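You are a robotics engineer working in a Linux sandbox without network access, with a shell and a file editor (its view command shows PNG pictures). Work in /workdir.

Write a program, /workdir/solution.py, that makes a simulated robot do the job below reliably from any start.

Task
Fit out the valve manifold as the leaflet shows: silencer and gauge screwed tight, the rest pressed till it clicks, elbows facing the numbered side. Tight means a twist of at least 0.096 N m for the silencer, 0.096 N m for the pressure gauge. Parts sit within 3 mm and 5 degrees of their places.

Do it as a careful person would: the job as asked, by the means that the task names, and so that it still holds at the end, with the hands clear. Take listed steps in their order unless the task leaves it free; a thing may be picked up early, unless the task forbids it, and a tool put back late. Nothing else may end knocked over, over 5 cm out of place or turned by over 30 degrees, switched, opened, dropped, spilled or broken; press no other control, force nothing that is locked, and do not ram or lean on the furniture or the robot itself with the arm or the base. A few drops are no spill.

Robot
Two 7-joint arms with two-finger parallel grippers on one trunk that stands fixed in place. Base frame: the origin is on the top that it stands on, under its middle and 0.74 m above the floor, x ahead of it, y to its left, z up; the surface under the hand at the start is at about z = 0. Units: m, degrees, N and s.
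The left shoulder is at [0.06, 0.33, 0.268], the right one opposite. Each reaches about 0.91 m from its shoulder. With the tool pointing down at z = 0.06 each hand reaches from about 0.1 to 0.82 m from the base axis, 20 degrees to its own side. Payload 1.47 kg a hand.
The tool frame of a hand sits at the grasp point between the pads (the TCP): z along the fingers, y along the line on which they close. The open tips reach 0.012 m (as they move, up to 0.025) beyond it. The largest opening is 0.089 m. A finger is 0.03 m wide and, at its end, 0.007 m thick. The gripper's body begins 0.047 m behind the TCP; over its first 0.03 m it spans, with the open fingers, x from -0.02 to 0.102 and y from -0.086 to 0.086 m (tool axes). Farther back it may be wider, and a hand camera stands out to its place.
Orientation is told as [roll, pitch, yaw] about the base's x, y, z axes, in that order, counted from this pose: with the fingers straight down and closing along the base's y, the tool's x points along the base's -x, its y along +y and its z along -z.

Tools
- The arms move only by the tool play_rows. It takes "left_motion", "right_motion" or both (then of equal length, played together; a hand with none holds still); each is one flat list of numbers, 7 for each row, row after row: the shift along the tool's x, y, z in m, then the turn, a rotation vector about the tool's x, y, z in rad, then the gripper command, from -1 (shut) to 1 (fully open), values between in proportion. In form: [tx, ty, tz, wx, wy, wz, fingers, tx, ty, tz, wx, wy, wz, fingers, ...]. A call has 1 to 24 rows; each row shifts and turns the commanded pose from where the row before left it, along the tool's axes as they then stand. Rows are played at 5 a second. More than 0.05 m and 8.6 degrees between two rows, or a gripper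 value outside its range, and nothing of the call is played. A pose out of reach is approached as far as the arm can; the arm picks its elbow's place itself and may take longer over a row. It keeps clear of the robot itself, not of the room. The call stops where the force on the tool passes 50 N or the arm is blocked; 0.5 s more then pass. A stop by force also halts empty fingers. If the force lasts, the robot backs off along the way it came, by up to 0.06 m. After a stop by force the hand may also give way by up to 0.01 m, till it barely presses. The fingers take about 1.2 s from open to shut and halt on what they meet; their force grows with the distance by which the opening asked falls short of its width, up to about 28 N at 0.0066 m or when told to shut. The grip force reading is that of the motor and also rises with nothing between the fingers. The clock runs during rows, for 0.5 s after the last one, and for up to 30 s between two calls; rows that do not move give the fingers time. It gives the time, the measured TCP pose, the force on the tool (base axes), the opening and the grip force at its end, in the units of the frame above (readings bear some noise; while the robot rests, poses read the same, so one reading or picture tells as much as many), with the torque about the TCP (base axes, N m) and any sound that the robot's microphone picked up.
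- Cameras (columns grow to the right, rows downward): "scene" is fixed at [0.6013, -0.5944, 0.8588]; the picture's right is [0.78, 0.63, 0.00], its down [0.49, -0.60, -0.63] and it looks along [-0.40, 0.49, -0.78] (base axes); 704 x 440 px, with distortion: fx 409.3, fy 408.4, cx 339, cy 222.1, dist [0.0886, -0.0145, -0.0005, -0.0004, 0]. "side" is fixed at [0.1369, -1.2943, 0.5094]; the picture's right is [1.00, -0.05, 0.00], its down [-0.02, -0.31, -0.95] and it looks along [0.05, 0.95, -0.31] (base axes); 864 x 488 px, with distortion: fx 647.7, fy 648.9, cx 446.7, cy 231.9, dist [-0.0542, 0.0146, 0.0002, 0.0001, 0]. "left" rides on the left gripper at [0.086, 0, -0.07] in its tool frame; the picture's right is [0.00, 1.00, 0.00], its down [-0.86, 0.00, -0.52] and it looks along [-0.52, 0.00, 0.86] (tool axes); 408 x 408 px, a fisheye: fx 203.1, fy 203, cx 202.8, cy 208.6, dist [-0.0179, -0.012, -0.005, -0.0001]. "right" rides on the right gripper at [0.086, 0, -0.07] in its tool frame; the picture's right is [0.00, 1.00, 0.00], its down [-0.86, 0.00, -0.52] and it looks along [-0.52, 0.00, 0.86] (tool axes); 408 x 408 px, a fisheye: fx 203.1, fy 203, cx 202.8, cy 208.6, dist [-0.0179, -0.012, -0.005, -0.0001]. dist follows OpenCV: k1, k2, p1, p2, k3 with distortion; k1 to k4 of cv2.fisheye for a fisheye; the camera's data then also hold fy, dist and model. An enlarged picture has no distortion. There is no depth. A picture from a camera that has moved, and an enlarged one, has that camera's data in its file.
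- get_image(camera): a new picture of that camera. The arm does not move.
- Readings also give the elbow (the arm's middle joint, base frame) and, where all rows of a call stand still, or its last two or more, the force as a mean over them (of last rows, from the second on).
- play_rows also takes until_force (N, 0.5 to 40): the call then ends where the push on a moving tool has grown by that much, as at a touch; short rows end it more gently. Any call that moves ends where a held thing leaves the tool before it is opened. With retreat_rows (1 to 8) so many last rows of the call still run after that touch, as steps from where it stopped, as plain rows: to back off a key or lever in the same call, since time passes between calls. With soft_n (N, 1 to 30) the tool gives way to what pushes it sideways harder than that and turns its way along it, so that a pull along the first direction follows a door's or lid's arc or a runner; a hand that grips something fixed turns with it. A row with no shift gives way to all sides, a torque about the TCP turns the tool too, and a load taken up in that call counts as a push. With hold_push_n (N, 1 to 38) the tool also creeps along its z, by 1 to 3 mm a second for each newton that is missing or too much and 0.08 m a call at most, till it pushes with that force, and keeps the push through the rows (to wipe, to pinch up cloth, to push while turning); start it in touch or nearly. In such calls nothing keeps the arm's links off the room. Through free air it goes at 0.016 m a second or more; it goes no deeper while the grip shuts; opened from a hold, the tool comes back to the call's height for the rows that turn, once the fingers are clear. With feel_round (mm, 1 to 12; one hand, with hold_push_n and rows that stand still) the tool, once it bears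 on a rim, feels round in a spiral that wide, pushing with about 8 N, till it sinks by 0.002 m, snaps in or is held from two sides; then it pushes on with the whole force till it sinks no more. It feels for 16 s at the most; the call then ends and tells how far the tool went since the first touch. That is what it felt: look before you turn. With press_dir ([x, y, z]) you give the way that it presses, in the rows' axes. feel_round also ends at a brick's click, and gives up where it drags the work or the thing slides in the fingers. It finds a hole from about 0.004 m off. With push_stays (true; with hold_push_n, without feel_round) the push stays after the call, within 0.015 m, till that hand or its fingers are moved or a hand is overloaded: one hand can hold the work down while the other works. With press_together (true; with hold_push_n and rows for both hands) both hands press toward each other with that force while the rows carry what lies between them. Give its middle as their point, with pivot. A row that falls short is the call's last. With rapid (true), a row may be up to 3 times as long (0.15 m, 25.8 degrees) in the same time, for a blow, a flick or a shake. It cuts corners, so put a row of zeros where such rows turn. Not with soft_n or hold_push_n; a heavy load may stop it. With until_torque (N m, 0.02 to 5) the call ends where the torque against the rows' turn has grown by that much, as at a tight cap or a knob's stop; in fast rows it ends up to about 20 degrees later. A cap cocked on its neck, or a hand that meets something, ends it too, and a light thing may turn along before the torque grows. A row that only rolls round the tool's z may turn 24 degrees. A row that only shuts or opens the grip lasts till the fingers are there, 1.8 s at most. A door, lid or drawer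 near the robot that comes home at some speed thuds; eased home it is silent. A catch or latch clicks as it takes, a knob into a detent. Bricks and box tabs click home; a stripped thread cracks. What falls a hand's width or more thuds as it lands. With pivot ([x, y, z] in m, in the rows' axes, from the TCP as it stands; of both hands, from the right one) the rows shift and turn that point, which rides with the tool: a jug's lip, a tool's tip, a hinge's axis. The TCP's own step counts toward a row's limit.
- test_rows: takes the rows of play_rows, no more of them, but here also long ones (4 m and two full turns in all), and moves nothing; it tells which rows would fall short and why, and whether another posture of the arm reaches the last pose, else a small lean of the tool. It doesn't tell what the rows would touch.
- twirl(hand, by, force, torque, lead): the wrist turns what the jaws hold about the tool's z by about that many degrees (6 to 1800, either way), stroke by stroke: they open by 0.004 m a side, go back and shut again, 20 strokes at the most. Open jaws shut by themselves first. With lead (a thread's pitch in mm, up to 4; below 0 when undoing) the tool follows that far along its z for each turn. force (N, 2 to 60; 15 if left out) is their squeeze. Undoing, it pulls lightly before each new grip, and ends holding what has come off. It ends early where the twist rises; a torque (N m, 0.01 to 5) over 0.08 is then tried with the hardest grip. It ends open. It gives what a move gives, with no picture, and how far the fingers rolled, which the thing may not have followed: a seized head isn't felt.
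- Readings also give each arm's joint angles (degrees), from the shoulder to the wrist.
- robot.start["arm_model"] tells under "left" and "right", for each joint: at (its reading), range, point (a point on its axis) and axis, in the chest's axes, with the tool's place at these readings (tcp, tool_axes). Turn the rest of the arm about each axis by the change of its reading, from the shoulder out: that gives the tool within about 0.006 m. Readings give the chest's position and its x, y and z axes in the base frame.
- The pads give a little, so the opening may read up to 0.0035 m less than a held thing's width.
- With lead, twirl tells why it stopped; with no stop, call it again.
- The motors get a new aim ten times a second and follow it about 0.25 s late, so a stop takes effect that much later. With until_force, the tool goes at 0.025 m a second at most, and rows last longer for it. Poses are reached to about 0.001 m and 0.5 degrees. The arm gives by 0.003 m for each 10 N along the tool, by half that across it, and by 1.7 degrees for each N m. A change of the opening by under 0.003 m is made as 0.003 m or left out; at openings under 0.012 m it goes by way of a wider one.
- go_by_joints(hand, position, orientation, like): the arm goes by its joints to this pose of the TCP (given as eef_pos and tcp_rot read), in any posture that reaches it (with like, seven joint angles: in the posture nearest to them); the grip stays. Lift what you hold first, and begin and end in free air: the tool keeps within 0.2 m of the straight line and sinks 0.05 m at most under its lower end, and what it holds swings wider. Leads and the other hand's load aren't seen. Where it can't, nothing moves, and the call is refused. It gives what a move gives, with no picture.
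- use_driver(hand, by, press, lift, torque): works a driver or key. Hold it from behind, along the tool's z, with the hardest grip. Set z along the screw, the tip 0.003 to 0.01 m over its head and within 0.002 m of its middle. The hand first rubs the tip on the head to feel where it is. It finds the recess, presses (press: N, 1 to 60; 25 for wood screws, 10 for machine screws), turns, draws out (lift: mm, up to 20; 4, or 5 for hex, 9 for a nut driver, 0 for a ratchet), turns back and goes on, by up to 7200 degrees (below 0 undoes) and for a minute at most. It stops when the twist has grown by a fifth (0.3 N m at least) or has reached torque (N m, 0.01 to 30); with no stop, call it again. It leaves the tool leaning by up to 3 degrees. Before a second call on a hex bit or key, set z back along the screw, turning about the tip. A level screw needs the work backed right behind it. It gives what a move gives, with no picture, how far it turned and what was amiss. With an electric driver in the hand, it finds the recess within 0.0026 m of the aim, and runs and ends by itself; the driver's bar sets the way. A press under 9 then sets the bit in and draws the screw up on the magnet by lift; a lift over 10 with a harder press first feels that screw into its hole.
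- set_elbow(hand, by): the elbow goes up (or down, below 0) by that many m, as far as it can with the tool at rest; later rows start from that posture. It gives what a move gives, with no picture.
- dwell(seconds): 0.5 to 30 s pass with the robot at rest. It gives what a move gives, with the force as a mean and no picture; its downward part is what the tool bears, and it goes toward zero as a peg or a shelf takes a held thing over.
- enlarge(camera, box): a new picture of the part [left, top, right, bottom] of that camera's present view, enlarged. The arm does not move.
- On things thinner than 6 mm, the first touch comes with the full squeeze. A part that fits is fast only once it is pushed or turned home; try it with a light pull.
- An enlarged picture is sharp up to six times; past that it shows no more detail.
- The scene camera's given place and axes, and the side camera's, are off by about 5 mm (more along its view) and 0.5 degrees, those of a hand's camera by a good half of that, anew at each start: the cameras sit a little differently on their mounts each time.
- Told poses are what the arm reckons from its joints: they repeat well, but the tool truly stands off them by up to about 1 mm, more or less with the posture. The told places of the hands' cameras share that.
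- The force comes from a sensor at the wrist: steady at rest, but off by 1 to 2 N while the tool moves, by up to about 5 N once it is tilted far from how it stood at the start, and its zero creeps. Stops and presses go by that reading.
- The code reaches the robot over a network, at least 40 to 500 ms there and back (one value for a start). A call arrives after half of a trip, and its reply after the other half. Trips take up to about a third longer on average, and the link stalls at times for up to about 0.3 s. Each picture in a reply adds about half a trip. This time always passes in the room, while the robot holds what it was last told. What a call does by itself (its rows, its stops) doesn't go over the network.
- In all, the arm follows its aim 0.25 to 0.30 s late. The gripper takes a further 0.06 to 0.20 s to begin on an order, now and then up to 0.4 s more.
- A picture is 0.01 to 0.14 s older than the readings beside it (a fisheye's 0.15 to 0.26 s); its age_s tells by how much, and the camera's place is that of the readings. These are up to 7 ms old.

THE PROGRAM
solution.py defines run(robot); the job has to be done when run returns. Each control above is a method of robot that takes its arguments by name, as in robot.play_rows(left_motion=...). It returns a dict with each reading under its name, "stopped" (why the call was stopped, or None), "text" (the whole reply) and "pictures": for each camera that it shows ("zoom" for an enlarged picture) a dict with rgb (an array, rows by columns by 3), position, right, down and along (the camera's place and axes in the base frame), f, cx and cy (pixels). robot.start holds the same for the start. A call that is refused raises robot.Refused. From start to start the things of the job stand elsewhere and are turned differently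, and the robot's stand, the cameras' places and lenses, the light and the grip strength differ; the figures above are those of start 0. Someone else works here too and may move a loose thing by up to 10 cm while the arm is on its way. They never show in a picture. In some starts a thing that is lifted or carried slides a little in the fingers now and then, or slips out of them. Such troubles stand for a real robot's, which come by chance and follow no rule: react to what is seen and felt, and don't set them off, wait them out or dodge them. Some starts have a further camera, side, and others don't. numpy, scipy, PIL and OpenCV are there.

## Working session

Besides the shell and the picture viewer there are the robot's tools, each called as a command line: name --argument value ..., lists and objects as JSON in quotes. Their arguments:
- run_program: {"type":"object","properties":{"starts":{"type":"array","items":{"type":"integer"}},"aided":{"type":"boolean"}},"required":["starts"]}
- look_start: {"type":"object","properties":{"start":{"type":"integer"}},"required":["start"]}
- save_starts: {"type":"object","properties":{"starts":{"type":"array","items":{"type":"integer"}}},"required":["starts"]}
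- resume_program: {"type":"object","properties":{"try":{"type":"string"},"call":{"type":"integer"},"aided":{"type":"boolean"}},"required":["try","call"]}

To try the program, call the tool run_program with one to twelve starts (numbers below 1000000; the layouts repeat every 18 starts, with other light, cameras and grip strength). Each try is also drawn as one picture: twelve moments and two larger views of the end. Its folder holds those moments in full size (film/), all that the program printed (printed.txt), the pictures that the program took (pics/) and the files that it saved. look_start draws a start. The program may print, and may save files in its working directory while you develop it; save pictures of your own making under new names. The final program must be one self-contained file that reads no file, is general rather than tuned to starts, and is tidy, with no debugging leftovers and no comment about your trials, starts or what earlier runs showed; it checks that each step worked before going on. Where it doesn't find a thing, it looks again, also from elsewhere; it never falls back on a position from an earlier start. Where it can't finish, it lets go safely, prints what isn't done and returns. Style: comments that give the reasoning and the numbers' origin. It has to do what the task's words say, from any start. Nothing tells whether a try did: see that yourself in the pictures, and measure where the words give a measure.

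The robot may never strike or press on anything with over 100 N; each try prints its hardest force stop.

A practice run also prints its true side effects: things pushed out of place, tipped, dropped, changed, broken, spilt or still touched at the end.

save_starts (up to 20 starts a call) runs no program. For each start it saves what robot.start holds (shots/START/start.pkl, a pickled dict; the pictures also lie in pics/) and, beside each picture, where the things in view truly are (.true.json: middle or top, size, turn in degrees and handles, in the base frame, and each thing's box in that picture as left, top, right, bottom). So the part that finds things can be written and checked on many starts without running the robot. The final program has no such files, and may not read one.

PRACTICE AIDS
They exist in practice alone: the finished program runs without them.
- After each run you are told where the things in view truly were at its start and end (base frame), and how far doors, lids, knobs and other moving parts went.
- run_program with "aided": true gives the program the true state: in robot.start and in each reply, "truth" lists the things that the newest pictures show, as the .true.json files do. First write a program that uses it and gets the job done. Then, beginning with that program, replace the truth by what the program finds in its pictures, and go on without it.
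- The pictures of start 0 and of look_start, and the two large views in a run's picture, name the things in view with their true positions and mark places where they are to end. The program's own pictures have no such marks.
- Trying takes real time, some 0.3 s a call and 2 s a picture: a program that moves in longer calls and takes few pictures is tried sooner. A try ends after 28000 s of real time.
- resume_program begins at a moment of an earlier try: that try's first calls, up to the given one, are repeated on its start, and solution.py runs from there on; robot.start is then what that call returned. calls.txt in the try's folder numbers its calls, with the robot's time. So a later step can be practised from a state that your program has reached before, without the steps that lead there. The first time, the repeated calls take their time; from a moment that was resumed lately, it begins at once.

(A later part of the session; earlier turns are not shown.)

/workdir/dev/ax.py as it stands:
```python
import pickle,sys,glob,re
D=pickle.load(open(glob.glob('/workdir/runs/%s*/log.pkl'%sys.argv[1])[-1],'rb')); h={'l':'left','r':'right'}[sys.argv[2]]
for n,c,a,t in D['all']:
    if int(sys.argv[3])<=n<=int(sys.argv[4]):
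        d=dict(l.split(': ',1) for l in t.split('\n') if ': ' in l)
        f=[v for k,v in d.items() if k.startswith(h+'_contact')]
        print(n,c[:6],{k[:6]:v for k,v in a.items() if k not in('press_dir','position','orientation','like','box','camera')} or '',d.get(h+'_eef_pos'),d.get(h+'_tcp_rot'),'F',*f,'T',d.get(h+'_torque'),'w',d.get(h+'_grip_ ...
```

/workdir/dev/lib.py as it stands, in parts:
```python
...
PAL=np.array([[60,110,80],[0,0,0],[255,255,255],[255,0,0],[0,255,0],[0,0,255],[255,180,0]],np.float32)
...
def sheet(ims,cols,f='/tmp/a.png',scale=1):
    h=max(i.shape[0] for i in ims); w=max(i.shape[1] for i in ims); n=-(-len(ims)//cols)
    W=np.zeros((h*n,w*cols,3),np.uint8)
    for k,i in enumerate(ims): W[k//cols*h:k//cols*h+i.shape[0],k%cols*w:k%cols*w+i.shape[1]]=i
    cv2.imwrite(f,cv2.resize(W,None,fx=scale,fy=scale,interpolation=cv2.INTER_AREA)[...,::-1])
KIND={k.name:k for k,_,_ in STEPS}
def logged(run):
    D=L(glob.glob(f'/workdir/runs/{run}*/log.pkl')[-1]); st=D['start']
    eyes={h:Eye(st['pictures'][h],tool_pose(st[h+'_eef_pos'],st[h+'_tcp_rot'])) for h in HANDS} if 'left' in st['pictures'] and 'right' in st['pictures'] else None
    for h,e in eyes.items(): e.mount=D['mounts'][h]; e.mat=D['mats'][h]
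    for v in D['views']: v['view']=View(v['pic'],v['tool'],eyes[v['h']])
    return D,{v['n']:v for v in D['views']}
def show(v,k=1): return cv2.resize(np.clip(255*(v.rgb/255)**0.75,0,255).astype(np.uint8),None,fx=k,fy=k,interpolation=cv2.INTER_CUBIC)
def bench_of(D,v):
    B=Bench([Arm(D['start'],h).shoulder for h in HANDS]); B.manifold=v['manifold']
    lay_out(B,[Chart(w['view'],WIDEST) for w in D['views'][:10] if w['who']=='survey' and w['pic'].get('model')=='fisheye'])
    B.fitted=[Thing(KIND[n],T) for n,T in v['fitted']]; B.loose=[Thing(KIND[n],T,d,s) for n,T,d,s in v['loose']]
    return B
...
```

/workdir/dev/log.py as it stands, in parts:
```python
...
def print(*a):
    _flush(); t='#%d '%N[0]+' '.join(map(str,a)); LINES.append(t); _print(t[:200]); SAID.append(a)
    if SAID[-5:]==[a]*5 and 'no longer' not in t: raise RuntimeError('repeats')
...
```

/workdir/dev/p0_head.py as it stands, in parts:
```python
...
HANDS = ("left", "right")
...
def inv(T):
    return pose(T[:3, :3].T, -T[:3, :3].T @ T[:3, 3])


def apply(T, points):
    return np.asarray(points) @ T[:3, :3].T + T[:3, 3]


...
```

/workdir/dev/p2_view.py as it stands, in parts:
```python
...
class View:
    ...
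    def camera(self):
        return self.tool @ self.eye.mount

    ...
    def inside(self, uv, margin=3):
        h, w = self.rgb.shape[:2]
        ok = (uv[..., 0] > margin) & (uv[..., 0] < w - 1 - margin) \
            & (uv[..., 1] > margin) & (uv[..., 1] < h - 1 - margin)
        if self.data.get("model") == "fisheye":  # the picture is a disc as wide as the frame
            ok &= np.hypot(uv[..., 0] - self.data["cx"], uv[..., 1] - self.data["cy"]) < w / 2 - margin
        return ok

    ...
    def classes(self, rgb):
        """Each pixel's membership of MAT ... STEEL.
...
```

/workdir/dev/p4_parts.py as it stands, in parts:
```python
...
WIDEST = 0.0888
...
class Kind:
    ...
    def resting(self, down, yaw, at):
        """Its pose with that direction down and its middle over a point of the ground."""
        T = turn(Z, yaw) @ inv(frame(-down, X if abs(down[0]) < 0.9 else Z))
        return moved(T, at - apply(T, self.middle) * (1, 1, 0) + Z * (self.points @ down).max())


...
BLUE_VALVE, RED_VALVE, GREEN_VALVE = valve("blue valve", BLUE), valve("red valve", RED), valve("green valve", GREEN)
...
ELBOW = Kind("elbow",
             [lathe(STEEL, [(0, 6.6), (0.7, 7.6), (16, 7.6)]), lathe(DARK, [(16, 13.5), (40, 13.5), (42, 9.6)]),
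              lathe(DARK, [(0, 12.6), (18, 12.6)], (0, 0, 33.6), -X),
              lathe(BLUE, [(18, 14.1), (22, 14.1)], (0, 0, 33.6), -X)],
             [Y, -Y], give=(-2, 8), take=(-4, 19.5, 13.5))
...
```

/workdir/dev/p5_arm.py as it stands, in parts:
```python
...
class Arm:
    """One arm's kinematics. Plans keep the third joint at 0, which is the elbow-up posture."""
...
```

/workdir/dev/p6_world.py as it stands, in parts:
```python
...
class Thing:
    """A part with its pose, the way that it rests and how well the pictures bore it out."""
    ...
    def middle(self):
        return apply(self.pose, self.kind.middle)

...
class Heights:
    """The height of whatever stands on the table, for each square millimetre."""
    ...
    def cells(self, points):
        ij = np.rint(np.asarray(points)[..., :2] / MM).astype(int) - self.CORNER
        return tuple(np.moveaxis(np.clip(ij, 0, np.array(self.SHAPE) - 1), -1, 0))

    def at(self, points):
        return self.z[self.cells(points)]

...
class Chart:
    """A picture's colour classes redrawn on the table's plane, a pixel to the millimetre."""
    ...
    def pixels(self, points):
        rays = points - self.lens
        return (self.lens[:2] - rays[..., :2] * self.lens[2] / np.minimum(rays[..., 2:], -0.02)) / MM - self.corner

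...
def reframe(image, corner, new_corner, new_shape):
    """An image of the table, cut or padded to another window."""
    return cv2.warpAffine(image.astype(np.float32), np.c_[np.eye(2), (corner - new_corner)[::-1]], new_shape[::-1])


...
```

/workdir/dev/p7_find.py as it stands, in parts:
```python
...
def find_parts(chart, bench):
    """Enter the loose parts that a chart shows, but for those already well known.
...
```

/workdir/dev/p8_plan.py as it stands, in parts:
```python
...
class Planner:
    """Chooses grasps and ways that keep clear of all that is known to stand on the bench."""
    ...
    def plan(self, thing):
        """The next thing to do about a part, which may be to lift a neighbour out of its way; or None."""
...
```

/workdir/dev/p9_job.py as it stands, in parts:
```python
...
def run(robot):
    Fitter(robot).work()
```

```bash
cd /workdir; f() { awk -v a=$2 -v b=$3 '{n=substr($1,2)+0; if ($1 ~ /^\[/) n=substr($1,3)+0; if (n>=a && n<=b) print}' runs/034_start$1/trace.txt | sed -E 's/SURVEY.*ON:/ON:/; s/pass [^#]*held/held/' | cut -c1-${4:-330}; }; echo 97; f 97 780 1200; echo 99; f 99 54 970 260; echo 93; f 93 290 760 260
```

```text
97
#783 ON: sto0.4@41.0,49.3,7.8 elb0.2@42.1,-72.7,7.4 elb0.4@19.0,57.2,7.4 elb0.3@17.0,11.0,7.4 elb0.3@10.9,-23.0,7.4 elb0.5@40.1,79.4,7.4 elb0.3@39.9,33.7,7.4 #785 look r elb 194.0,-61.1,7.0 0.54 w28.8/28.8 ASIDE #800 look r elb 159.3,-60.0,7.0 0.50 w8.0/8.0 held 0.71 -0.8,0.0,-1.0 0d #822 seat -0.0,-0.7 8:13.7 10F:1.2 18:0.9 [#8
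#839 look l elb 314.8,6.9,39.0 0.22 #848 look r elb 315.6,-122.4,39.1 0.17
#848 elbow in port 5: no elbow is found that a hand can take
#870 ON: elb0.5@13.5,-22.4,7.4 elb0.4@35.6,77.5,7.4 elb0.3@36.6,31.5,7.4 #877 look r elb None #887 look l elb 329.6,7.5,39.1 0.15
#887 elbow in port 5: no elbow is found that a hand can take
#910 ON: elb0.3@13.2,72.1,7.4 sto0.2@28.9,39.9,7.8 elb0.4@10.9,-23.2,7.4 elb0.5@34.0,76.6,7.4 elb0.3@39.5,17.0,7.4 elb0.2@36.2,-68.1,7.4 #919 look l elb 315.6,7.6,39.0 0.19 #927 look r elb None
#927 GIVEN UP elbow no elbow is found that a hand can take
#927 elbow in port 5: no elbow is found that a hand can take
#955 ON: sto0.4@41.1,48.9,7.8 #960 look l sto 147.8,-238.6,7.4 0.77 w14.0/14.8 ASIDE #978 look l sto 161.0,-199.9,7.4 0.70 w8.0/8.0 pass 0.72 -0.6,-0.4,-0.8 1d
#1004 stopper in port 4: DROP stopper at -47.1,15.7,98.4
#1038 ON: sto0.8@-26.9,-8.3,7.8 sto0.1@36.3,45.5,7.8 #1041 look r sto 268.7,-77.0,39.4 0.15 w34.0/35.2 ASIDE #1056 look r sto 168.6,-81.6,7.4 0.76 #1063 look l sto 168.4,-82.4,7.4 0.67 w8.0/8.0 held 0.67 -0.9,0.2,-0.1 1d #1090 seat -0.4,-0.4 8:13.8 10F:1.7 [#1096 snap] 18:-0.1 ok r t=2866
#1101 look r sil 437.9,-192.6,9.7 0.66 w19.2/18.5 pass 0.89 -0.5,0.8,-1.2 2d [#1118 row 21 (row 21: joint 6, 7 at its end (1 is at the shoulder); short by 0.045 m and 8.0 deg] [#1119 row 1 (row 1: joint 6, 7 at its end (1 is at the shoulder); short by 0.044 m and 7.0 degre] [#1120 row 1 (row 1: joint 6, 7 at its end (1 is at the
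#1122 silencer in the right-hand hole: the right hand does not get to [ 0.34 -0.74  0.3 ]
[#1123 row 3 (row 3: joint 6, 7 at its end (1 is at the shoulder); short by 0.04 m and 8.0 degree] [#1124 row 1 (row 1: joint 6, 7 at its end (1 is at the shoulder); short by 0.044 m and 7.0 degre] [#1125 row 1 (row 1: joint 6, 7 at its end (1 is at the shoulder); short by 0.044 m and 7.0 degre] [#1126 row 1 (row 1: joint 6, 7 a
#1126 silencer in the right-hand hole: the right hand does not get to [ 0.34 -0.74  0.3 ]
[#1127 row 3 (row 3: joint 6, 7 at its end (1 is at the shoulder); short by 0.04 m and 7.0 degree] [#1128 row 1 (row 1: joint 6, 7 at its end (1 is at the shoulder); short by 0.044 m and 7.0 degre] [#1129 row 1 (row 1: joint 6, 7 at its end (1 is at the shoulder); short by 0.044 m and 7.0 degre] [#1130 row 1 (row 1: joint 6, 7 a
#1130 silencer in the right-hand hole: the right hand does not get to [ 0.34 -0.74  0.3 ]
[#1131 row 3 (row 3: joint 6, 7 at its end (1 is at the shoulder); short by 0.04 m and 7.0 degree] [#1132 row 1 (row 1: joint 6, 7 at its end (1 is at the shoulder); short by 0.043 m and 7.0 degre] [#1133 row 1 (row 1: joint 6, 7 at its end (1 is at the shoulder); short by 0.043 m and 7.0 degre] [#1134 row 1 (row 1: joint 6, 7 a
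#1134 silencer in the right-hand hole: the right hand does not get to [ 0.34 -0.74  0.3 ]
[#1135 row 3 (row 3: joint 6, 7 at its end (1 is at the shoulder); short by 0.044 m and 8.0 degre] [#1136 row 1 (row 1: joint 6, 7 at its end (1 is at the shoulder); short by 0.043 m and 7.0 degre] [#1137 row 1 (row 1: joint 6, 7 at its end (1 is at the shoulder); short by 0.043 m and 7.0 degre] [#1138 row 1 (row 1: joint 6, 7 a
#1138 silencer in the right-hand hole: the right hand does not get to [ 0.34 -0.74  0.3 ]
#1138   File "solution.py", line 1652, in work
#1138 cpu 1035
99
#54 blue valve at station 1: DROP blue valve at 61.0,39.5,64.1
#78 ON:  #82 look l blu 381.3,62.1,18.1 0.36 #85 look l blu 366.7,327.0,9.6 0.71 w72.0/72.0 held 0.80 -0.3,-0.1,-0.6 1d #108 seat -1.0,0.9 8:6.2 10F:2.7 18:2.6 24:2.5 [#116 snap] 30:-0.9 ok r t=377
#123 look l red 465.7,219.3,9.6 0.71 w72.0/72.0 held 0.91 -0.8,-0.1,-0.3 1d #147 seat -0.7,0.3 8:4.5 18:2.5 [#153 snap] 24:-1.0 ok r t=470
#159 look l blu 377.9,61.1,10.0 0.45 w71.7/72.1 ASIDE #176 look l blu 425.9,39.1,10.0 0.38
#181 blue valve at station 3: the fingers met something on their way to the blue valve
#204 ON: elb0.1@45.5,113.1,7.5 sto0.5@33.7,53.6,7.8 elb0.2@40.2,64.8,7.5 #208 look l blu 418.0,46.3,10.0 0.42
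#211 blue valve at station 3: the fingers met something on their way to the blue valve
#234 ON: elb0.1@44.9,114.3,7.5 sto0.3@29.1,54.9,7.8 #238 look l blu 442.5,56.9,18.0 0.36
#238 GIVEN UP blue valve no blue valve is found that a hand can take
#238 blue valve at station 3: no blue valve is found that a hand can take
#261 ON: sto0.3@24.0,55.6,7.8 #265 look l gre 421.4,61.9,9.9 0.28
#270 green valve at station 5: the fingers met something on their way to the green valve
#293 ON: elb0.2@47.5,116.5,7.5 sto0.3@46.2,44.1,7.8 elb0.2@38.6,66.7,7.5 #298 look l gre 420.0,63.5,9.8 0.35
#304 green valve at station 5: the fingers met something on their way to the green valve
#327 ON: sto0.3@43.7,44.2,7.8 #332 look l gre 417.7,68.5,9.7 0.37
#336 GIVEN UP green valve the left hand does not get to [0.42 0.07 0.05]
#336 green valve at station 5: the left hand does not get to [0.42 0.07 0.05]
#362 ON: sto0.3@24.8,55.6,7.8 #367 look l bla 319.4,458.6,9.0 0.66 w20.1/20.0 held 0.89 -1.1,-0.3,-1.8 0d #375 seat -0.4,0.2 8:0.8 [#380 snap] 18:-0.2 ok l t=1164
#386 look r elb 314.1,-181.1,7.0 0.48 w42.0/42.0 ASIDE #401 look r elb 460.2,-299.7,7.0 0.58 w8.1/8.0 pass 0.59 0.3,0.0,-0.3 1d
#421 elbow in port 1: go_by_joints was refused: it found no way there; nothing moved
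#449 ON: elb0.2@47.0,113.7,7.5 sto0.4@33.0,53.6,7.8 #454 look l elb 343.5,95.4,39.0 0.17 #460 look r elb 187.4,-84.2,7.0 0.46 w8.1/8.0 held 0.70 -0.2,-0.3,-1.1 0d #483 seat -0.6,0.1 8:1.4 18:1.2 [#489 snap] 24:0.4 ok l t=1448
#496 look r elb 429.6,-31.3,7.0 0.50 w8.1/8.0 pass 0.71 0.2,-0.2,0.1 1d
#519 elbow in port 2: DROP elbow at 2.2,14.3,98.4
#543 ON: elb0.2@41.3,111.1,7.5 sto0.4@43.1,42.9,7.8 #553 look l elb None #557 look r elb 426.3,28.5,7.0 0.41
#563 elbow in port 2: the left hand does not get to [0.43 0.03 0.05]
#588 ON: sto0.2@22.7,56.1,7.8 #591 look r elb 455.1,-126.4,7.0 0.46
#596 elbow in port 2: the elbow is no longer in the right hand
#619 ON: elb0.2@47.6,115.5,7.5 sto0.3@33.3,54.2,7.8 #624 look l elb 348.4,48.0,7.0 0.21 #629 look r elb 405.7,17.1,7.0 0.47
#634 elbow in port 2: the fingers met something on their way to the elbow
#657 ON: sto0.4@43.6,43.2,7.8 #659 look r elb 403.1,16.1,7.0 0.52 #663 look l elb 403.4,16.4,7.0 0.51
#668 GIVEN UP elbow the fingers met something on their way to the elbow
#668 elbow in port 2: the fingers met something on their way to the elbow
#691 ON: elb0.2@42.6,112.4,7.5 sto0.3@25.0,54.9,7.8 #696 look l elb 344.9,59.6,7.1 0.27 #699 look l elb 402.9,16.2,7.0 0.41
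#706 elbow in port 3: the fingers met something on their way to the elbow
#738 ON: elb0.3@47.0,115.4,7.5 sto0.5@33.8,53.9,7.8 #749 look l elb None #753 look r elb 403.0,16.0,7.0 0.54
#759 elbow in port 3: the fingers met something on their way to the elbow
#785 ON: elb0.2@41.4,113.6,7.5 sto0.4@28.8,55.2,7.8 #792 look l elb 352.0,49.5,7.0 0.26 #798 look r elb 403.0,16.2,7.0 0.53
#801 GIVEN UP elbow the fingers met something on their way to the elbow
#801 elbow in port 3: the fingers met something on their way to the elbow
#824 ON: sto0.3@24.0,55.1,7.8 #831 look l elb 402.7,15.8,7.1 0.60 #834 look r elb 403.0,16.0,7.0 0.56
#837 elbow in port 5: the fingers met something on their way to the elbow
#860 ON: elb0.1@45.6,112.8,7.5 sto0.4@34.7,49.9,7.8 #866 look l elb 348.8,65.0,7.1 0.19 #871 look r elb 403.0,16.0,7.0 0.55
#878 elbow in port 5: the fingers met something on their way to the elbow
#905 ON: elb0.1@41.4,111.7,7.5 sto0.3@29.8,53.9,7.8 #911 look l elb 344.0,47.4,7.0 0.11 #917 look r elb 403.2,15.7,7.0 0.53
#922 GIVEN UP elbow the fingers met something on their way to the elbow
#922 elbow in port 5: the fingers met something on their way to the elbow
#945 ON: sto0.2@22.9,54.3,7.8 #947 look r sto 293.1,-451.5,7.4 0.75 w8.1/8.0 pass 0.79 -0.0,0.3,-1.7 2d
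#968 stopper in port 4: DROP stopper at -45.0,-45.0,72.3
93
#315 green valve at station 5: the green valve is no longer in the left hand
#339 ON: bla0.3@51.6,78.6,10.3 elb0.3@17.7,13.2,7.4
#339 green valve at station 5: no green valve is found that a hand can take
#361 ON: sto0.3@32.0,52.0,7.7 bla0.3@17.1,18.2,10.3
#361 green valve at station 5: no green valve is found that a hand can take
#383 ON: elb0.4@36.4,77.1,7.4 sto0.2@28.2,53.3,7.7 bla0.3@19.4,19.4,10.3
#383 GIVEN UP green valve no green valve is found that a hand can take
#383 green valve at station 5: no green valve is found that a hand can take
#405 ON: bla0.4@52.6,59.1,10.3 sto0.2@23.6,49.3,7.7 elb0.3@32.1,81.3,7.4 bla0.3@23.2,19.4,10.4 #415 look l bla None #417 look l bla 309.2,242.7,9.0 0.74 w20.0/20.0 held 0.85 -0.1,0.1,-0.4 1d #426 seat -1.0,-0.7 8:0.5 [#431 snap] 18:-0.5 ok l t=1122
#438 look r elb 163.0,-140.6,7.0 0.41 w8.0/8.0 held 0.74 -0.1,0.2,-0.5 0d #464 seat -1.2,-0.6 8:1.6 18:1.4 [#468 snap] 24:0.2 ok l t=1212
#474 look r elb 458.1,-365.4,7.0 0.48 w28.8/28.8 ASIDE #487 look r elb 459.6,-378.9,7.0 0.46 w8.0/8.0 pass 0.68 0.2,-0.0,0.2 0d
#510 elbow in port 2: DROP elbow at -49.0,45.0,71.0
#533 ON: elb0.4@26.1,32.4,7.4 elb0.3@26.3,66.3,7.4 elb0.2@45.0,17.5,7.4 elb0.2@46.2,87.0,7.4 sto0.5@26.5,44.3,17.3 elb0.4@13.7,-33.8,7.4 #535 look r elb 68.6,-40.3,7.0 0.54 [#540 the held thing left the tool]
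#540 elbow in port 2: the elbow is no longer in the right hand
#564 ON: elb0.3@15.3,80.7,7.4 elb0.4@21.9,12.3,7.4 elb0.3@13.7,-34.0,7.4 elb0.2@37.7,65.6,7.4 elb0.2@44.2,14.1,7.4 elb0.2@37.6,-16.4,7.4 #566 look r elb 461.8,-252.8,7.1 0.47 w8.0/8.0 held 0.71 -1.7,0.1,0.9 0d #588 seat -1.2,-0.8 8:14.3 10F:1.3 18:0.4 [#595 sn
#601 look r elb 529.0,-316.0,7.0 0.44 w8.0/8.0 held 0.73 -0.1,0.1,-0.8 0d #629 seat -1.3,-0.6 8:1.6 18:1.4 [#635 snap] 24:0.0 ok l t=1687
#647 look r elb None
#647 elbow in port 5: no elbow is found that a hand can take
#669 ON: elb0.3@49.1,85.7,7.4 elb0.2@10.9,79.9,7.4 elb0.2@40.5,-19.2,7.4 sto0.2@23.2,52.2,7.7 elb0.4@41.4,12.7,7.4 elb0.4@18.0,12.1,7.4 elb0.3@10.7,-18.3,7.4 #675 look r elb None
#675 elbow in port 5: no elbow is found that a hand can take
#699 ON: elb0.3@20.5,65.1,7.4 elb0.3@45.9,18.3,7.4 sto0.3@31.9,43.2,7.7 elb0.5@26.8,12.3,7.4 elb0.3@13.9,-33.8,7.4 #705 look r elb None
#705 GIVEN UP elbow no elbow is found that a hand can take
#705 elbow in port 5: no elbow is found that a hand can take
#729 ON: sto0.2@26.1,57.7,7.7 #734 look l sto 466.8,-109.5,7.4 0.81 w8.0/8.0 pass 0.83 -0.4,1.0,-1.2 0d
#755 stopper in port 4: DROP stopper at 21.2,-89.6,73.2
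```

```bash
cd /workdir/dev; python3 ax.py 034_start97 r 1101 1122 q; python3 - <<'E'
exec(open('lib.py').read())
ims=[]
def best(run,p,after,before=1e9,who=None):
    D,V=logged(run); p=np.array(p); out=[]
    for n,v in V.items():
        w=v['view']; uv=w.pixels(p[None])
        if after<n<before and w.inside(uv,20)[0] and apply(inv(w.camera),p)[2]>0:
            sc=np.linalg.norm(w.pixels((p+0.01*w.camera[:3,0])[None])-uv); out.append((sc,n,uv[0],w))
    out.sort(key=lambda o:-o[0])
    for sc,n,uv,w in out[:2]:
        r=max(sc*7,20); im=cv2.getRectSubPix(show(w),(int(2*r),int(2*r)),tuple(map(float,uv))); im=cv2.resize(im,(400,400),interpolation=cv2.INTER_CUBIC); cv2.putText(im,run[-3:]+' #%d'%n,(5,20),0,0.7,(255,255,0),2); ims.append(im)
best('034_start93',(0.526,0.002,0.021),316); best('034_start93',(0.025,-0.037,0.007),541); best('034_start97',(0.351,0.27,0.02),630); best('034_start99',(0.41,0.06,0.02),205,520)
best('034_start94',(0.275,-0.219,0.046),641); best('034_start107',(0.23,0.156,0.046),670); best('034_start102',(0.273,0.207,0.046),392); best('034_start99',(0.381,0.062,0.02),55,160)
sheet(ims,4)
E
```

```text
1101 enlarg  None None F T None w None   None
1102 play_r  [0.4528, -0.1782, 0.0866] [0.1, 0.4, -136.0] F [1.5, -0.2, -0.4] T [0.05, 0.24, 0.01] w 0.0308   [-30.2, 67.7, 85.7, 110.3, 109.5, -78.3, -146.7]
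1103 play_r  [0.453, -0.1781, 0.0518] [0.1, 0.3, -136.0] F [1.2, -0.1, -0.2] T [0.02, 0.19, 0.01] w 0.0308   [-29.2, 69.4, 81.8, 111.4, 106.5, -75.1, -145.4]
1104 play_r {'until_': 4} [0.4529, -0.178, 0.0265] [0.1, 0.4, -136.0] F [1.2, -0.3, -0.3] T [0.06, 0.19, 0.01] w 0.0308   [-28.5, 70.7, 78.9, 112.0, 104.1, -72.7, -144.5]
1105 play_r  [0.4529, -0.178, 0.0265] [0.1, 0.4, -136.0] F [1.3, -0.3, -0.4] T [0.06, 0.21, 0.0] w 0.0192   [-28.5, 70.7, 78.9, 112.0, 104.1, -72.7, -144.5]
1106 play_r  [0.4525, -0.1783, 0.0867] [0.1, 0.4, -136.0] F [1.4, -0.3, -0.9] T [0.06, 0.21, 0.01] w 0.0192   [-30.2, 67.5, 85.6, 110.4, 109.6, -78.2, -146.6]
1107 play_r  [0.4186, 0.2399, 0.0896] [-0.2, -44.9, 90.2] F [0.9, -0.2, -0.9] T [0.07, 0.11, 0.1] w 0.0192   [15.4, 68.3, 67.7, 72.8, 130.1, -33.0, -17.0]
1108 play_r  [0.4208, 0.2402, 0.0914] [0.2, -45.3, 89.9] F [0.6, -0.3, -1.0] T [0.08, 0.08, 0.06] w 0.0192   [15.1, 68.9, 68.5, 72.1, 130.2, -33.4, -17.8]
1109 play_r  [0.4202, 0.24, 0.0906] [-0.2, -44.9, 90.2] F [0.8, -0.1, -0.4] T [0.02, 0.1, 0.08] w 0.0192   [15.5, 68.7, 68.1, 72.0, 130.0, -33.5, -17.5]
1110 play_r  [0.42, 0.2398, 0.0898] [-0.2, -44.8, 90.2] F [0.8, -0.3, -1.2] T [0.11, 0.1, 0.09] w 0.0192   [15.5, 68.7, 68.0, 72.2, 130.0, -33.5, -17.4]
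1111 enlarg  None None F T None w None   None
1112 play_r  [0.4201, 0.2398, 0.0898] [-0.2, -44.8, 90.2] F [0.8, -0.4, -1.2] T [0.12, 0.1, 0.09] w 0.0192   [15.5, 68.7, 68.0, 72.1, 130.0, -33.5, -17.4]
1113 play_r  [0.42, 0.24, 0.0899] [-0.2, -44.8, 90.2] F [0.8, -0.4, -1.3] T [0.12, 0.1, 0.09] w 0.0192   [15.5, 68.7, 68.0, 72.1, 130.0, -33.5, -17.4]
1114 play_r {'until_': 4} [0.4201, 0.2398, 0.0898] [-0.2, -44.8, 90.2] F [0.6, -0.3, -1.1] T [0.1, 0.08, 0.07] w 0.0192   [15.4, 68.7, 68.0, 72.1, 130.0, -33.5, -17.4]
1115 play_r  [0.4201, 0.2398, 0.0898] [-0.2, -44.8, 90.2] F [1.0, -0.3, -1.0] T [0.04, 0.07, 0.1] w 0.0192   [15.5, 68.7, 68.0, 72.1, 130.0, -33.5, -17.4]
1116 play_r  [0.4201, 0.2399, 0.0898] [-0.2, -44.9, 90.2] F [0.7, -0.5, -0.8] T [0.11, 0.09, 0.07] w 0.0888   [15.5, 68.7, 68.0, 72.1, 130.0, -33.5, -17.4]
1117 play_r  [0.4202, 0.1978, 0.132] [-0.3, -44.8, 90.2] F [0.9, -0.5, -0.7] T [0.1, 0.12, 0.09] w 0.0888   [6.1, 61.8, 71.8, 82.5, 132.8, -33.9, -16.7]
1118 play_r  [0.4796, -0.4072, 0.2433] [-4.0, 22.8, -140.1] F [0.9, -0.3, -0.6] T [0.05, 0.11, 0.04] w 0.0888   [-69.0, 84.8, 121.3, 107.9, 108.3, -94.7, -175.7]
1119 play_r  [0.4771, -0.4071, 0.2431] [-3.4, 22.6, -139.8] F [1.0, -0.2, -0.7] T [0.04, 0.12, 0.03] w 0.0888   [-69.5, 84.7, 121.4, 108.9, 108.3, -94.6, -175.3]
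1120 play_r  [0.4761, -0.4074, 0.2434] [-3.4, 22.6, -139.9] F [0.7, -0.2, -0.8] T [0.07, 0.09, 0.04] w 0.0888   [-69.7, 84.7, 121.5, 109.1, 108.3, -94.6, -175.3]
1121 play_r  [0.4752, -0.4079, 0.243] [-3.4, 22.6, -139.9] F [1.0, 0.0, -0.7] T [0.04, 0.12, 0.04] w 0.0888   [-69.8, 84.8, 121.5, 109.3, 108.4, -94.6, -175.3]
1122 play_r  [0.4742, -0.4084, 0.2433] [-3.4, 22.6, -139.9] F [0.9, -0.1, -0.6] T [0.04, 0.11, 0.03] w 0.0888   [-70.0, 84.8, 121.6, 109.5, 108.5, -94.6, -175.3]
```

View /tmp/a.png

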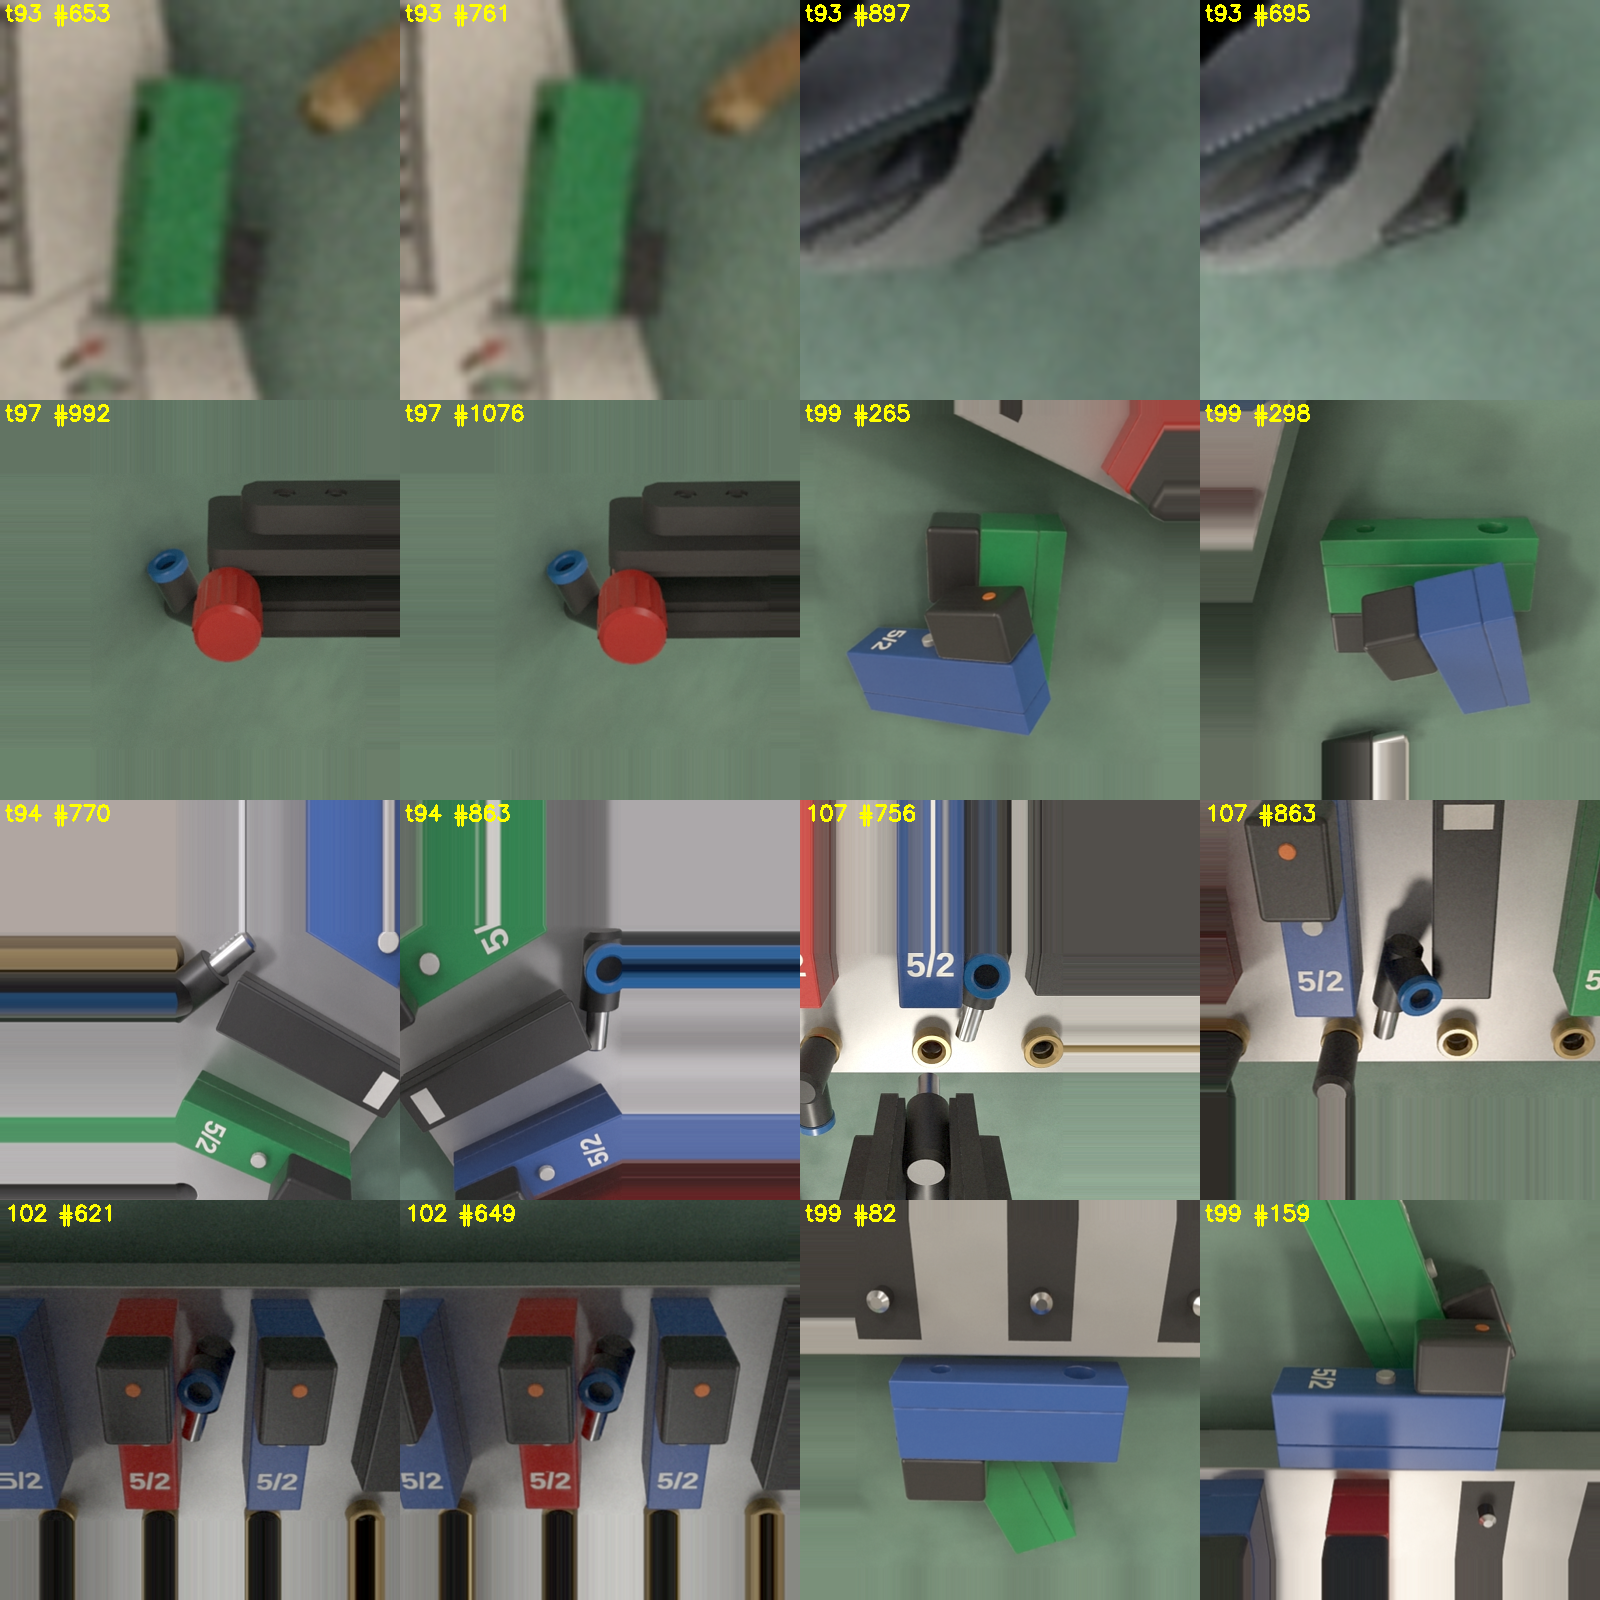

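```bash
cd /workdir/dev; python3 ax.py 034_start97 r 1036 1102 q | awk '{print $1,$2,$3,$4,$5,$6,$7,$8,$(NF-6),$(NF-5),$(NF-4),$(NF-3),$(NF-2),$(NF-1),$NF}' | awk 'NR%3==1' | cut -c1-150; python3 - <<'E'
import pickle,glob,re,numpy as np
for f in sorted(glob.glob('/workdir/runs/03[2-4]*/log.pkl')):
    D=pickle.load(open(f,'rb')); out=[]
    for h in ('left','right'):
        Q=np.array([[n]+eval(re.search(h+r'_joint angles: (.*)',t)[1]) for n,c,a,t in D['all'] if h+'_joint angles' in t])
        fl=Q[np.abs(Q[:,5])>100]
        out.append('%s q5 %.0f..%.0f q6min %.0f q3 %.0f flips %d %s'%(h[0],Q[:,5].min(),Q[:,5].max(),Q[:,6].min(),np.abs(Q[:,3]).max(),len(fl),fl[:1,0]))
    print(f.split('/')[3],*out,[n for n in range(1,D['all'][-1][0]) if n not in {a[0] for a in D['all']}])
E
```

```text
1036 go_by_ {'hand': 'left'} [0.2499, -0.4402, 0.2994] [-0.2, [5.3, -58.1, -21.1, 144.8, -17.6, 91.7, -96.7]
1039 go_by_ {'hand': 'left'} [0.2499, -0.6699, 0.3001] [0.1, [10.6, -36.5, -54.8, 121.1, -29.3, 82.9, -124.3]
1042 go_by_ {'hand': 'left'} [0.2727, -0.0776, 0.1292] [0.2, [35.8, -19.0, 14.4, 153.2, 6.5, 45.6, 44.0]
1045 play_r {'until_': 4} [0.2624, -0.0766, 0.0572] [-0.1, [35.7, -7.9, 16.6, 158.5, 4.6, 29.0, 43.8]
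1048 go_by_ {'hand': 'left'} [0.2616, -0.0773, 0.1182] [-0.1, [36.7, -19.2, 15.4, 155.5, 7.3, 43.1, 41.6]
1051 play_r {'until_': 3} [0.1534, -0.0775, 0.026] [-0.2, [41.1, -11.9, 33.7, 169.2, 18.2, 21.5, 72.4]
1054 go_by_ {'hand': 'left'} [0.1532, -0.0781, 0.0865] [-0.2, [44.8, -28.6, 29.2, 167.0, 21.3, 40.2, 69.0]
1057 play_r [0.3391, -0.732, 0.3004] [0.1, 0.1, -90.5] [-15.6, 2.5, -40.5, 102.8, 1.8, 75.4, -146.1]
1060 go_by_ {'hand': 'left'} [0.335, -0.7348, 0.3001] [0.0, [-164.4, -6.6, 105.2, 102.8, 6.5, 75.5, -150.9]
1063 enlarg None None F T None w None F T None w None None
1066 play_r {'until_': 4} [0.335, -0.7349, 0.3001] [0.0, [-164.3, -6.5, 105.0, 102.8, 6.4, 75.4, -150.9]
1069 play_r [0.335, -0.7349, 0.3001] [0.0, -0.1, -89.9] [-164.2, -6.5, 105.0, 102.8, 6.5, 75.4, -150.9]
1072 go_by_ {'hand': 'right'} [0.3349, -0.7347, 0.3] [0.2, [-61.3, 1.8, 5.6, 103.0, -0.1, 75.0, -145.9]
1075 play_r [0.3005, 0.1509, 0.1525] [45.2, 0.3, -0.1] [-0.9, 14.5, 66.8, 132.9, 83.7, 7.4, 159.6]
1078 play_r [0.3, 0.1764, 0.1283] [44.9, -0.1, 0.1] [6.5, 26.7, 64.1, 126.9, 86.2, -2.6, 151.8]
1081 play_r [0.3005, 0.1933, 0.1095] [45.1, 0.3, 0.2] [10.4, 35.3, 62.9, 119.5, 99.1, -7.8, 134.5]
1084 play_r [0.3005, 0.1929, 0.1092] [45.0, 0.3, 0.2] [10.4, 35.3, 62.9, 119.5, 99.1, -7.9, 134.6]
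1087 play_r [0.2514, -0.0585, 0.1296] [-6.5, -7.5, 158.8] [-18.0, 71.5, 104.5, 134.5, 113.1, -77.1, -40.1]
1090 enlarg None None F T None w None F T None w None None
1093 play_r [0.2552, -0.1148, 0.0845] [-0.1, 0.8, -179.6] [-21.5, 61.3, 96.4, 143.1, 112.1, -71.3, -60.8]
1096 play_r {'hold_p': 18, 'soft_n': 3} [0.2538, -0.1149, [-20.5, 59.2, 93.6, 145.7, 108.6, -67.7, -57.1]
1099 play_r [0.2514, -0.1153, 0.1259] [-0.5, 2.3, -180.0] [-24.0, 58.6, 104.0, 142.0, 118.0, -74.1, -61.9]
1102 play_r [0.4528, -0.1782, 0.0866] [0.1, 0.4, -136.0] [-30.2, 67.7, 85.7, 110.3, 109.5, -78.3, -146.7]
032_start123 l q5 -46..79 q6min 13 q3 102 flips 0 [] r q5 -70..73 q6min 9 q3 145 flips 0 [] [534]
032_start92 l q5 -61..63 q6min 21 q3 126 flips 0 [] r q5 -64..95 q6min -15 q3 135 flips 0 [] []
032_start97 l q5 -43..66 q6min 21 q3 154 flips 0 [] r q5 -64..104 q6min -6 q3 116 flips 6 [487.] []
032_start98 l q5 -47..64 q6min 19 q3 105 flips 0 [] r q5 -57..102 q6min 7 q3 140 flips 8 [123.] []
033_start100 l q5 -43..76 q6min 18 q3 176 flips 0 [] r q5 -33..81 q6min 22 q3 106 flips 0 [] []
033_start103 l q5 -54..74 q6min 18 q3 140 flips 0 [] r q5 -73..79 q6min 7 q3 114 flips 0 [] []
033_start106 l q5 -36..76 q6min 20 q3 101 flips 0 [] r q5 -24..75 q6min 12 q3 107 flips 0 [] []
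033_start93 l q5 -42..73 q6min 10 q3 148 flips 0 [] r q5 -64..64 q6min -7 q3 117 flips 0 [] [194]
033_start94 l q5 -53..73 q6min 22 q3 104 flips 0 [] r q5 -60..76 q6min -17 q3 113 flips 0 [] []
033_start95 l q5 -66..76 q6min 5 q3 118 flips 0 [] r q5 -52..67 q6min 13 q3 120 flips 0 [] []
033_start96 l q5 -84..77 q6min 22 q3 134 flips 0 [] r q5 -68..71 q6min 1 q3 114 flips 0 [] []
033_start99 l q5 -57..70 q6min 14 q3 111 flips 0 [] r q5 -48..75 q6min 10 q3 112 flips 0 [] []
034_start100 l q5 -74..78 q6min 15 q3 106 flips 0 [] r q5 -61..80 q6min 9 q3 113 flips 0 [] []
034_start102 l q5 -36..97 q6min 7 q3 106 flips 0 [] r q5 -70..91 q6min 24 q3 105 flips 0 [] []
034_start104 l q5 -101..77 q6min 5 q3 135 flips 2 [208.] r q5 -62..66 q6min 22 q3 118 flips 0 [] []
034_start107 l q5 -71..104 q6min 1 q3 125 flips 19 [95.] r q5 -80..92 q6min 25 q3 153 flips 0 [] []
034_start93 l q5 -32..70 q6min 10 q3 118 flips 0 [] r q5 -62..76 q6min -7 q3 114 flips 0 [] []
034_start94 l q5 -42..73 q6min 5 q3 106 flips 0 [] r q5 -61..82 q6min -16 q3 113 flips 0 [] []
034_start97 l q5 -61..58 q6min 18 q3 126 flips 0 [] r q5 -58..133 q6min -95 q3 122 flips 49 [1087.] []
034_start99 l q5 -41..72 q6min 17 q3 104 flips 0 [] r q5 -58..75 q6min 11 q3 112 flips 0 [] [421]
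```

```bash
cd /workdir/dev; cat > t_c.py <<'E'
exec(open('lib.py').read())
np.set_printoptions(suppress=True,linewidth=150,precision=3)
D,V=logged('034_start93')
vs=[v for n,v in V.items() if 316<n<=339 and v['who']=='survey']
B=bench_of(D,vs[-1]); B.loose=[]; ims=[]
print('leaflet edge',[ (x,bool(B.top[B.fixed.cells(np.array([x,0.002,0]))]),B.fixed.at(np.array([x,0.002,0]))) for x in (0.5,0.52,0.53,0.54,0.55,0.56,0.57)])
for v in vs:
    ch=Chart(v['view'],WIDEST); find_parts(ch,B)
    print(v['n'],[(t.kind.name,t.middle,t.down.round(1),round(t.score,2)) for t in B.loose if np.linalg.norm(t.middle[:2]-(0.526,0))<0.06])
    im=(ch.classes[...,:7]@PAL).clip(0,255).astype(np.uint8); im[~ch.seen]//=3
    top=reframe(B.top,Heights.CORNER,ch.corner,ch.seen.shape)>0; im[~top]=im[~top]//2+60
    c=ch.pixels(np.array([0.526,0.002,0.02]))
    if v['view'].inside(v['view'].pixels(np.array([[0.526,0.002,0.02]])))[0]: ims.append(cv2.resize(cv2.getRectSubPix(im,(200,200),(float(c[1]),float(c[0]))),None,fx=2,fy=2))
sheet(ims,4)
P=Planner({h:Arm(D['start'],h) for h in HANDS},B); B.loose=[]; B.fitted=[]
for k in KIND.values():
  if k in (RED_VALVE,GREEN_VALVE): continue
  for down in k.rests+([Z,X] if k is ELBOW else []):
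    out=[]
    for yaw in (10,100,220):
        t=Thing(k,k.resting(down,yaw,np.array((0.43,0.25,0))),down); B.loose=[t]; t0=time.time(); p=P.plan(t)
        out.append('None' if p is None else 'shove' if not p.opening else 'aside%s'%p.aside.down.round(1) if p.aside else 'direct'); out[-1]+=' %.0fs'%(time.time()-t0)
    print(k.name,down,out)
E
python3 t_c.py
```

```text
leaflet edge [(0.5, True, np.float32(0.0)), (0.52, True, np.float32(0.0)), (0.53, True, np.float32(0.0)), (0.54, False, np.float32(0.02538)), (0.55, False, np.float32(0.04268)), (0.56, False, np.float32(0.05998)), (0.57, False, np.float32(0.07728))]
322 []
324 []
326 []
328 []
333 []
335 []
337 []
339 []
blue valve [0. 1. 0.] ['direct 0s', 'direct 0s', 'direct 0s']
blue valve [-0. -1. -0.] ['direct 0s', 'direct 0s', 'direct 0s']
blue valve [-0. -0. -1.] ['direct 0s', 'direct 0s', 'direct 0s']
blue valve [-0.371  0.     0.928] ['None 1s', 'None 0s', 'None 1s']
blue valve [1. 0. 0.] ['aside[0. 1. 0.] 1s', 'aside[0. 1. 0.] 1s', 'aside[0. 1. 0.] 1s']
blue valve [-1. -0. -0.] ['aside[0. 1. 0.] 1s', 'aside[0. 1. 0.] 1s', 'aside[0. 1. 0.] 1s']
blanking plate [-0. -0. -1.] ['direct 0s', 'direct 0s', 'direct 0s']
blanking plate [0. 1. 0.] ['direct 0s', 'direct 0s', 'direct 0s']
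blanking plate [-0. -1. -0.] ['direct 0s', 'direct 0s', 'direct 0s']
blanking plate [0. 0. 1.] ['aside[0. 1. 0.] 0s', 'aside[0. 1. 0.] 0s', 'aside[0. 1. 0.] 0s']
elbow [0. 1. 0.] ['direct 0s', 'direct 0s', 'direct 0s']
elbow [-0. -1. -0.] ['direct 0s', 'direct 0s', 'direct 0s']
elbow [0. 0. 1.] ['aside[0. 1. 0.] 0s', 'aside[0. 1. 0.] 0s', 'aside[0. 1. 0.] 0s']
elbow [1. 0. 0.] ['aside[0. 1. 0.] 0s', 'aside[0. 1. 0.] 0s', 'aside[0. 1. 0.] 0s']
stopper [0. 1. 0.] ['direct 0s', 'direct 0s', 'direct 0s']
stopper [0. 0. 1.] ['aside[0. 1. 0.] 0s', 'aside[0. 1. 0.] 0s', 'aside[0. 1. 0.] 0s']
silencer [0. 1. 0.] ['direct 0s', 'direct 0s', 'direct 0s']
silencer [-0. -0. -1.] ['direct 0s', 'direct 0s', 'direct 0s']
silencer [0. 0. 1.] ['aside[0. 1. 0.] 0s', 'aside[0. 1. 0.] 0s', 'aside[0. 1. 0.] 0s']
gauge [-0. -0. -1.] ['direct 0s', 'direct 0s', 'direct 0s']
gauge [ 0.   0.8 -0.6] ['direct 0s', 'direct 0s', 'aside[0. 1. 0.] 0s']
gauge [0. 1. 0.] ['direct 0s', 'direct 0s', 'direct 0s']
gauge [0. 0. 1.] ['aside[0. 1. 0.] 1s', 'aside[0. 1. 0.] 1s', 'aside[0. 1. 0.] 1s']
```

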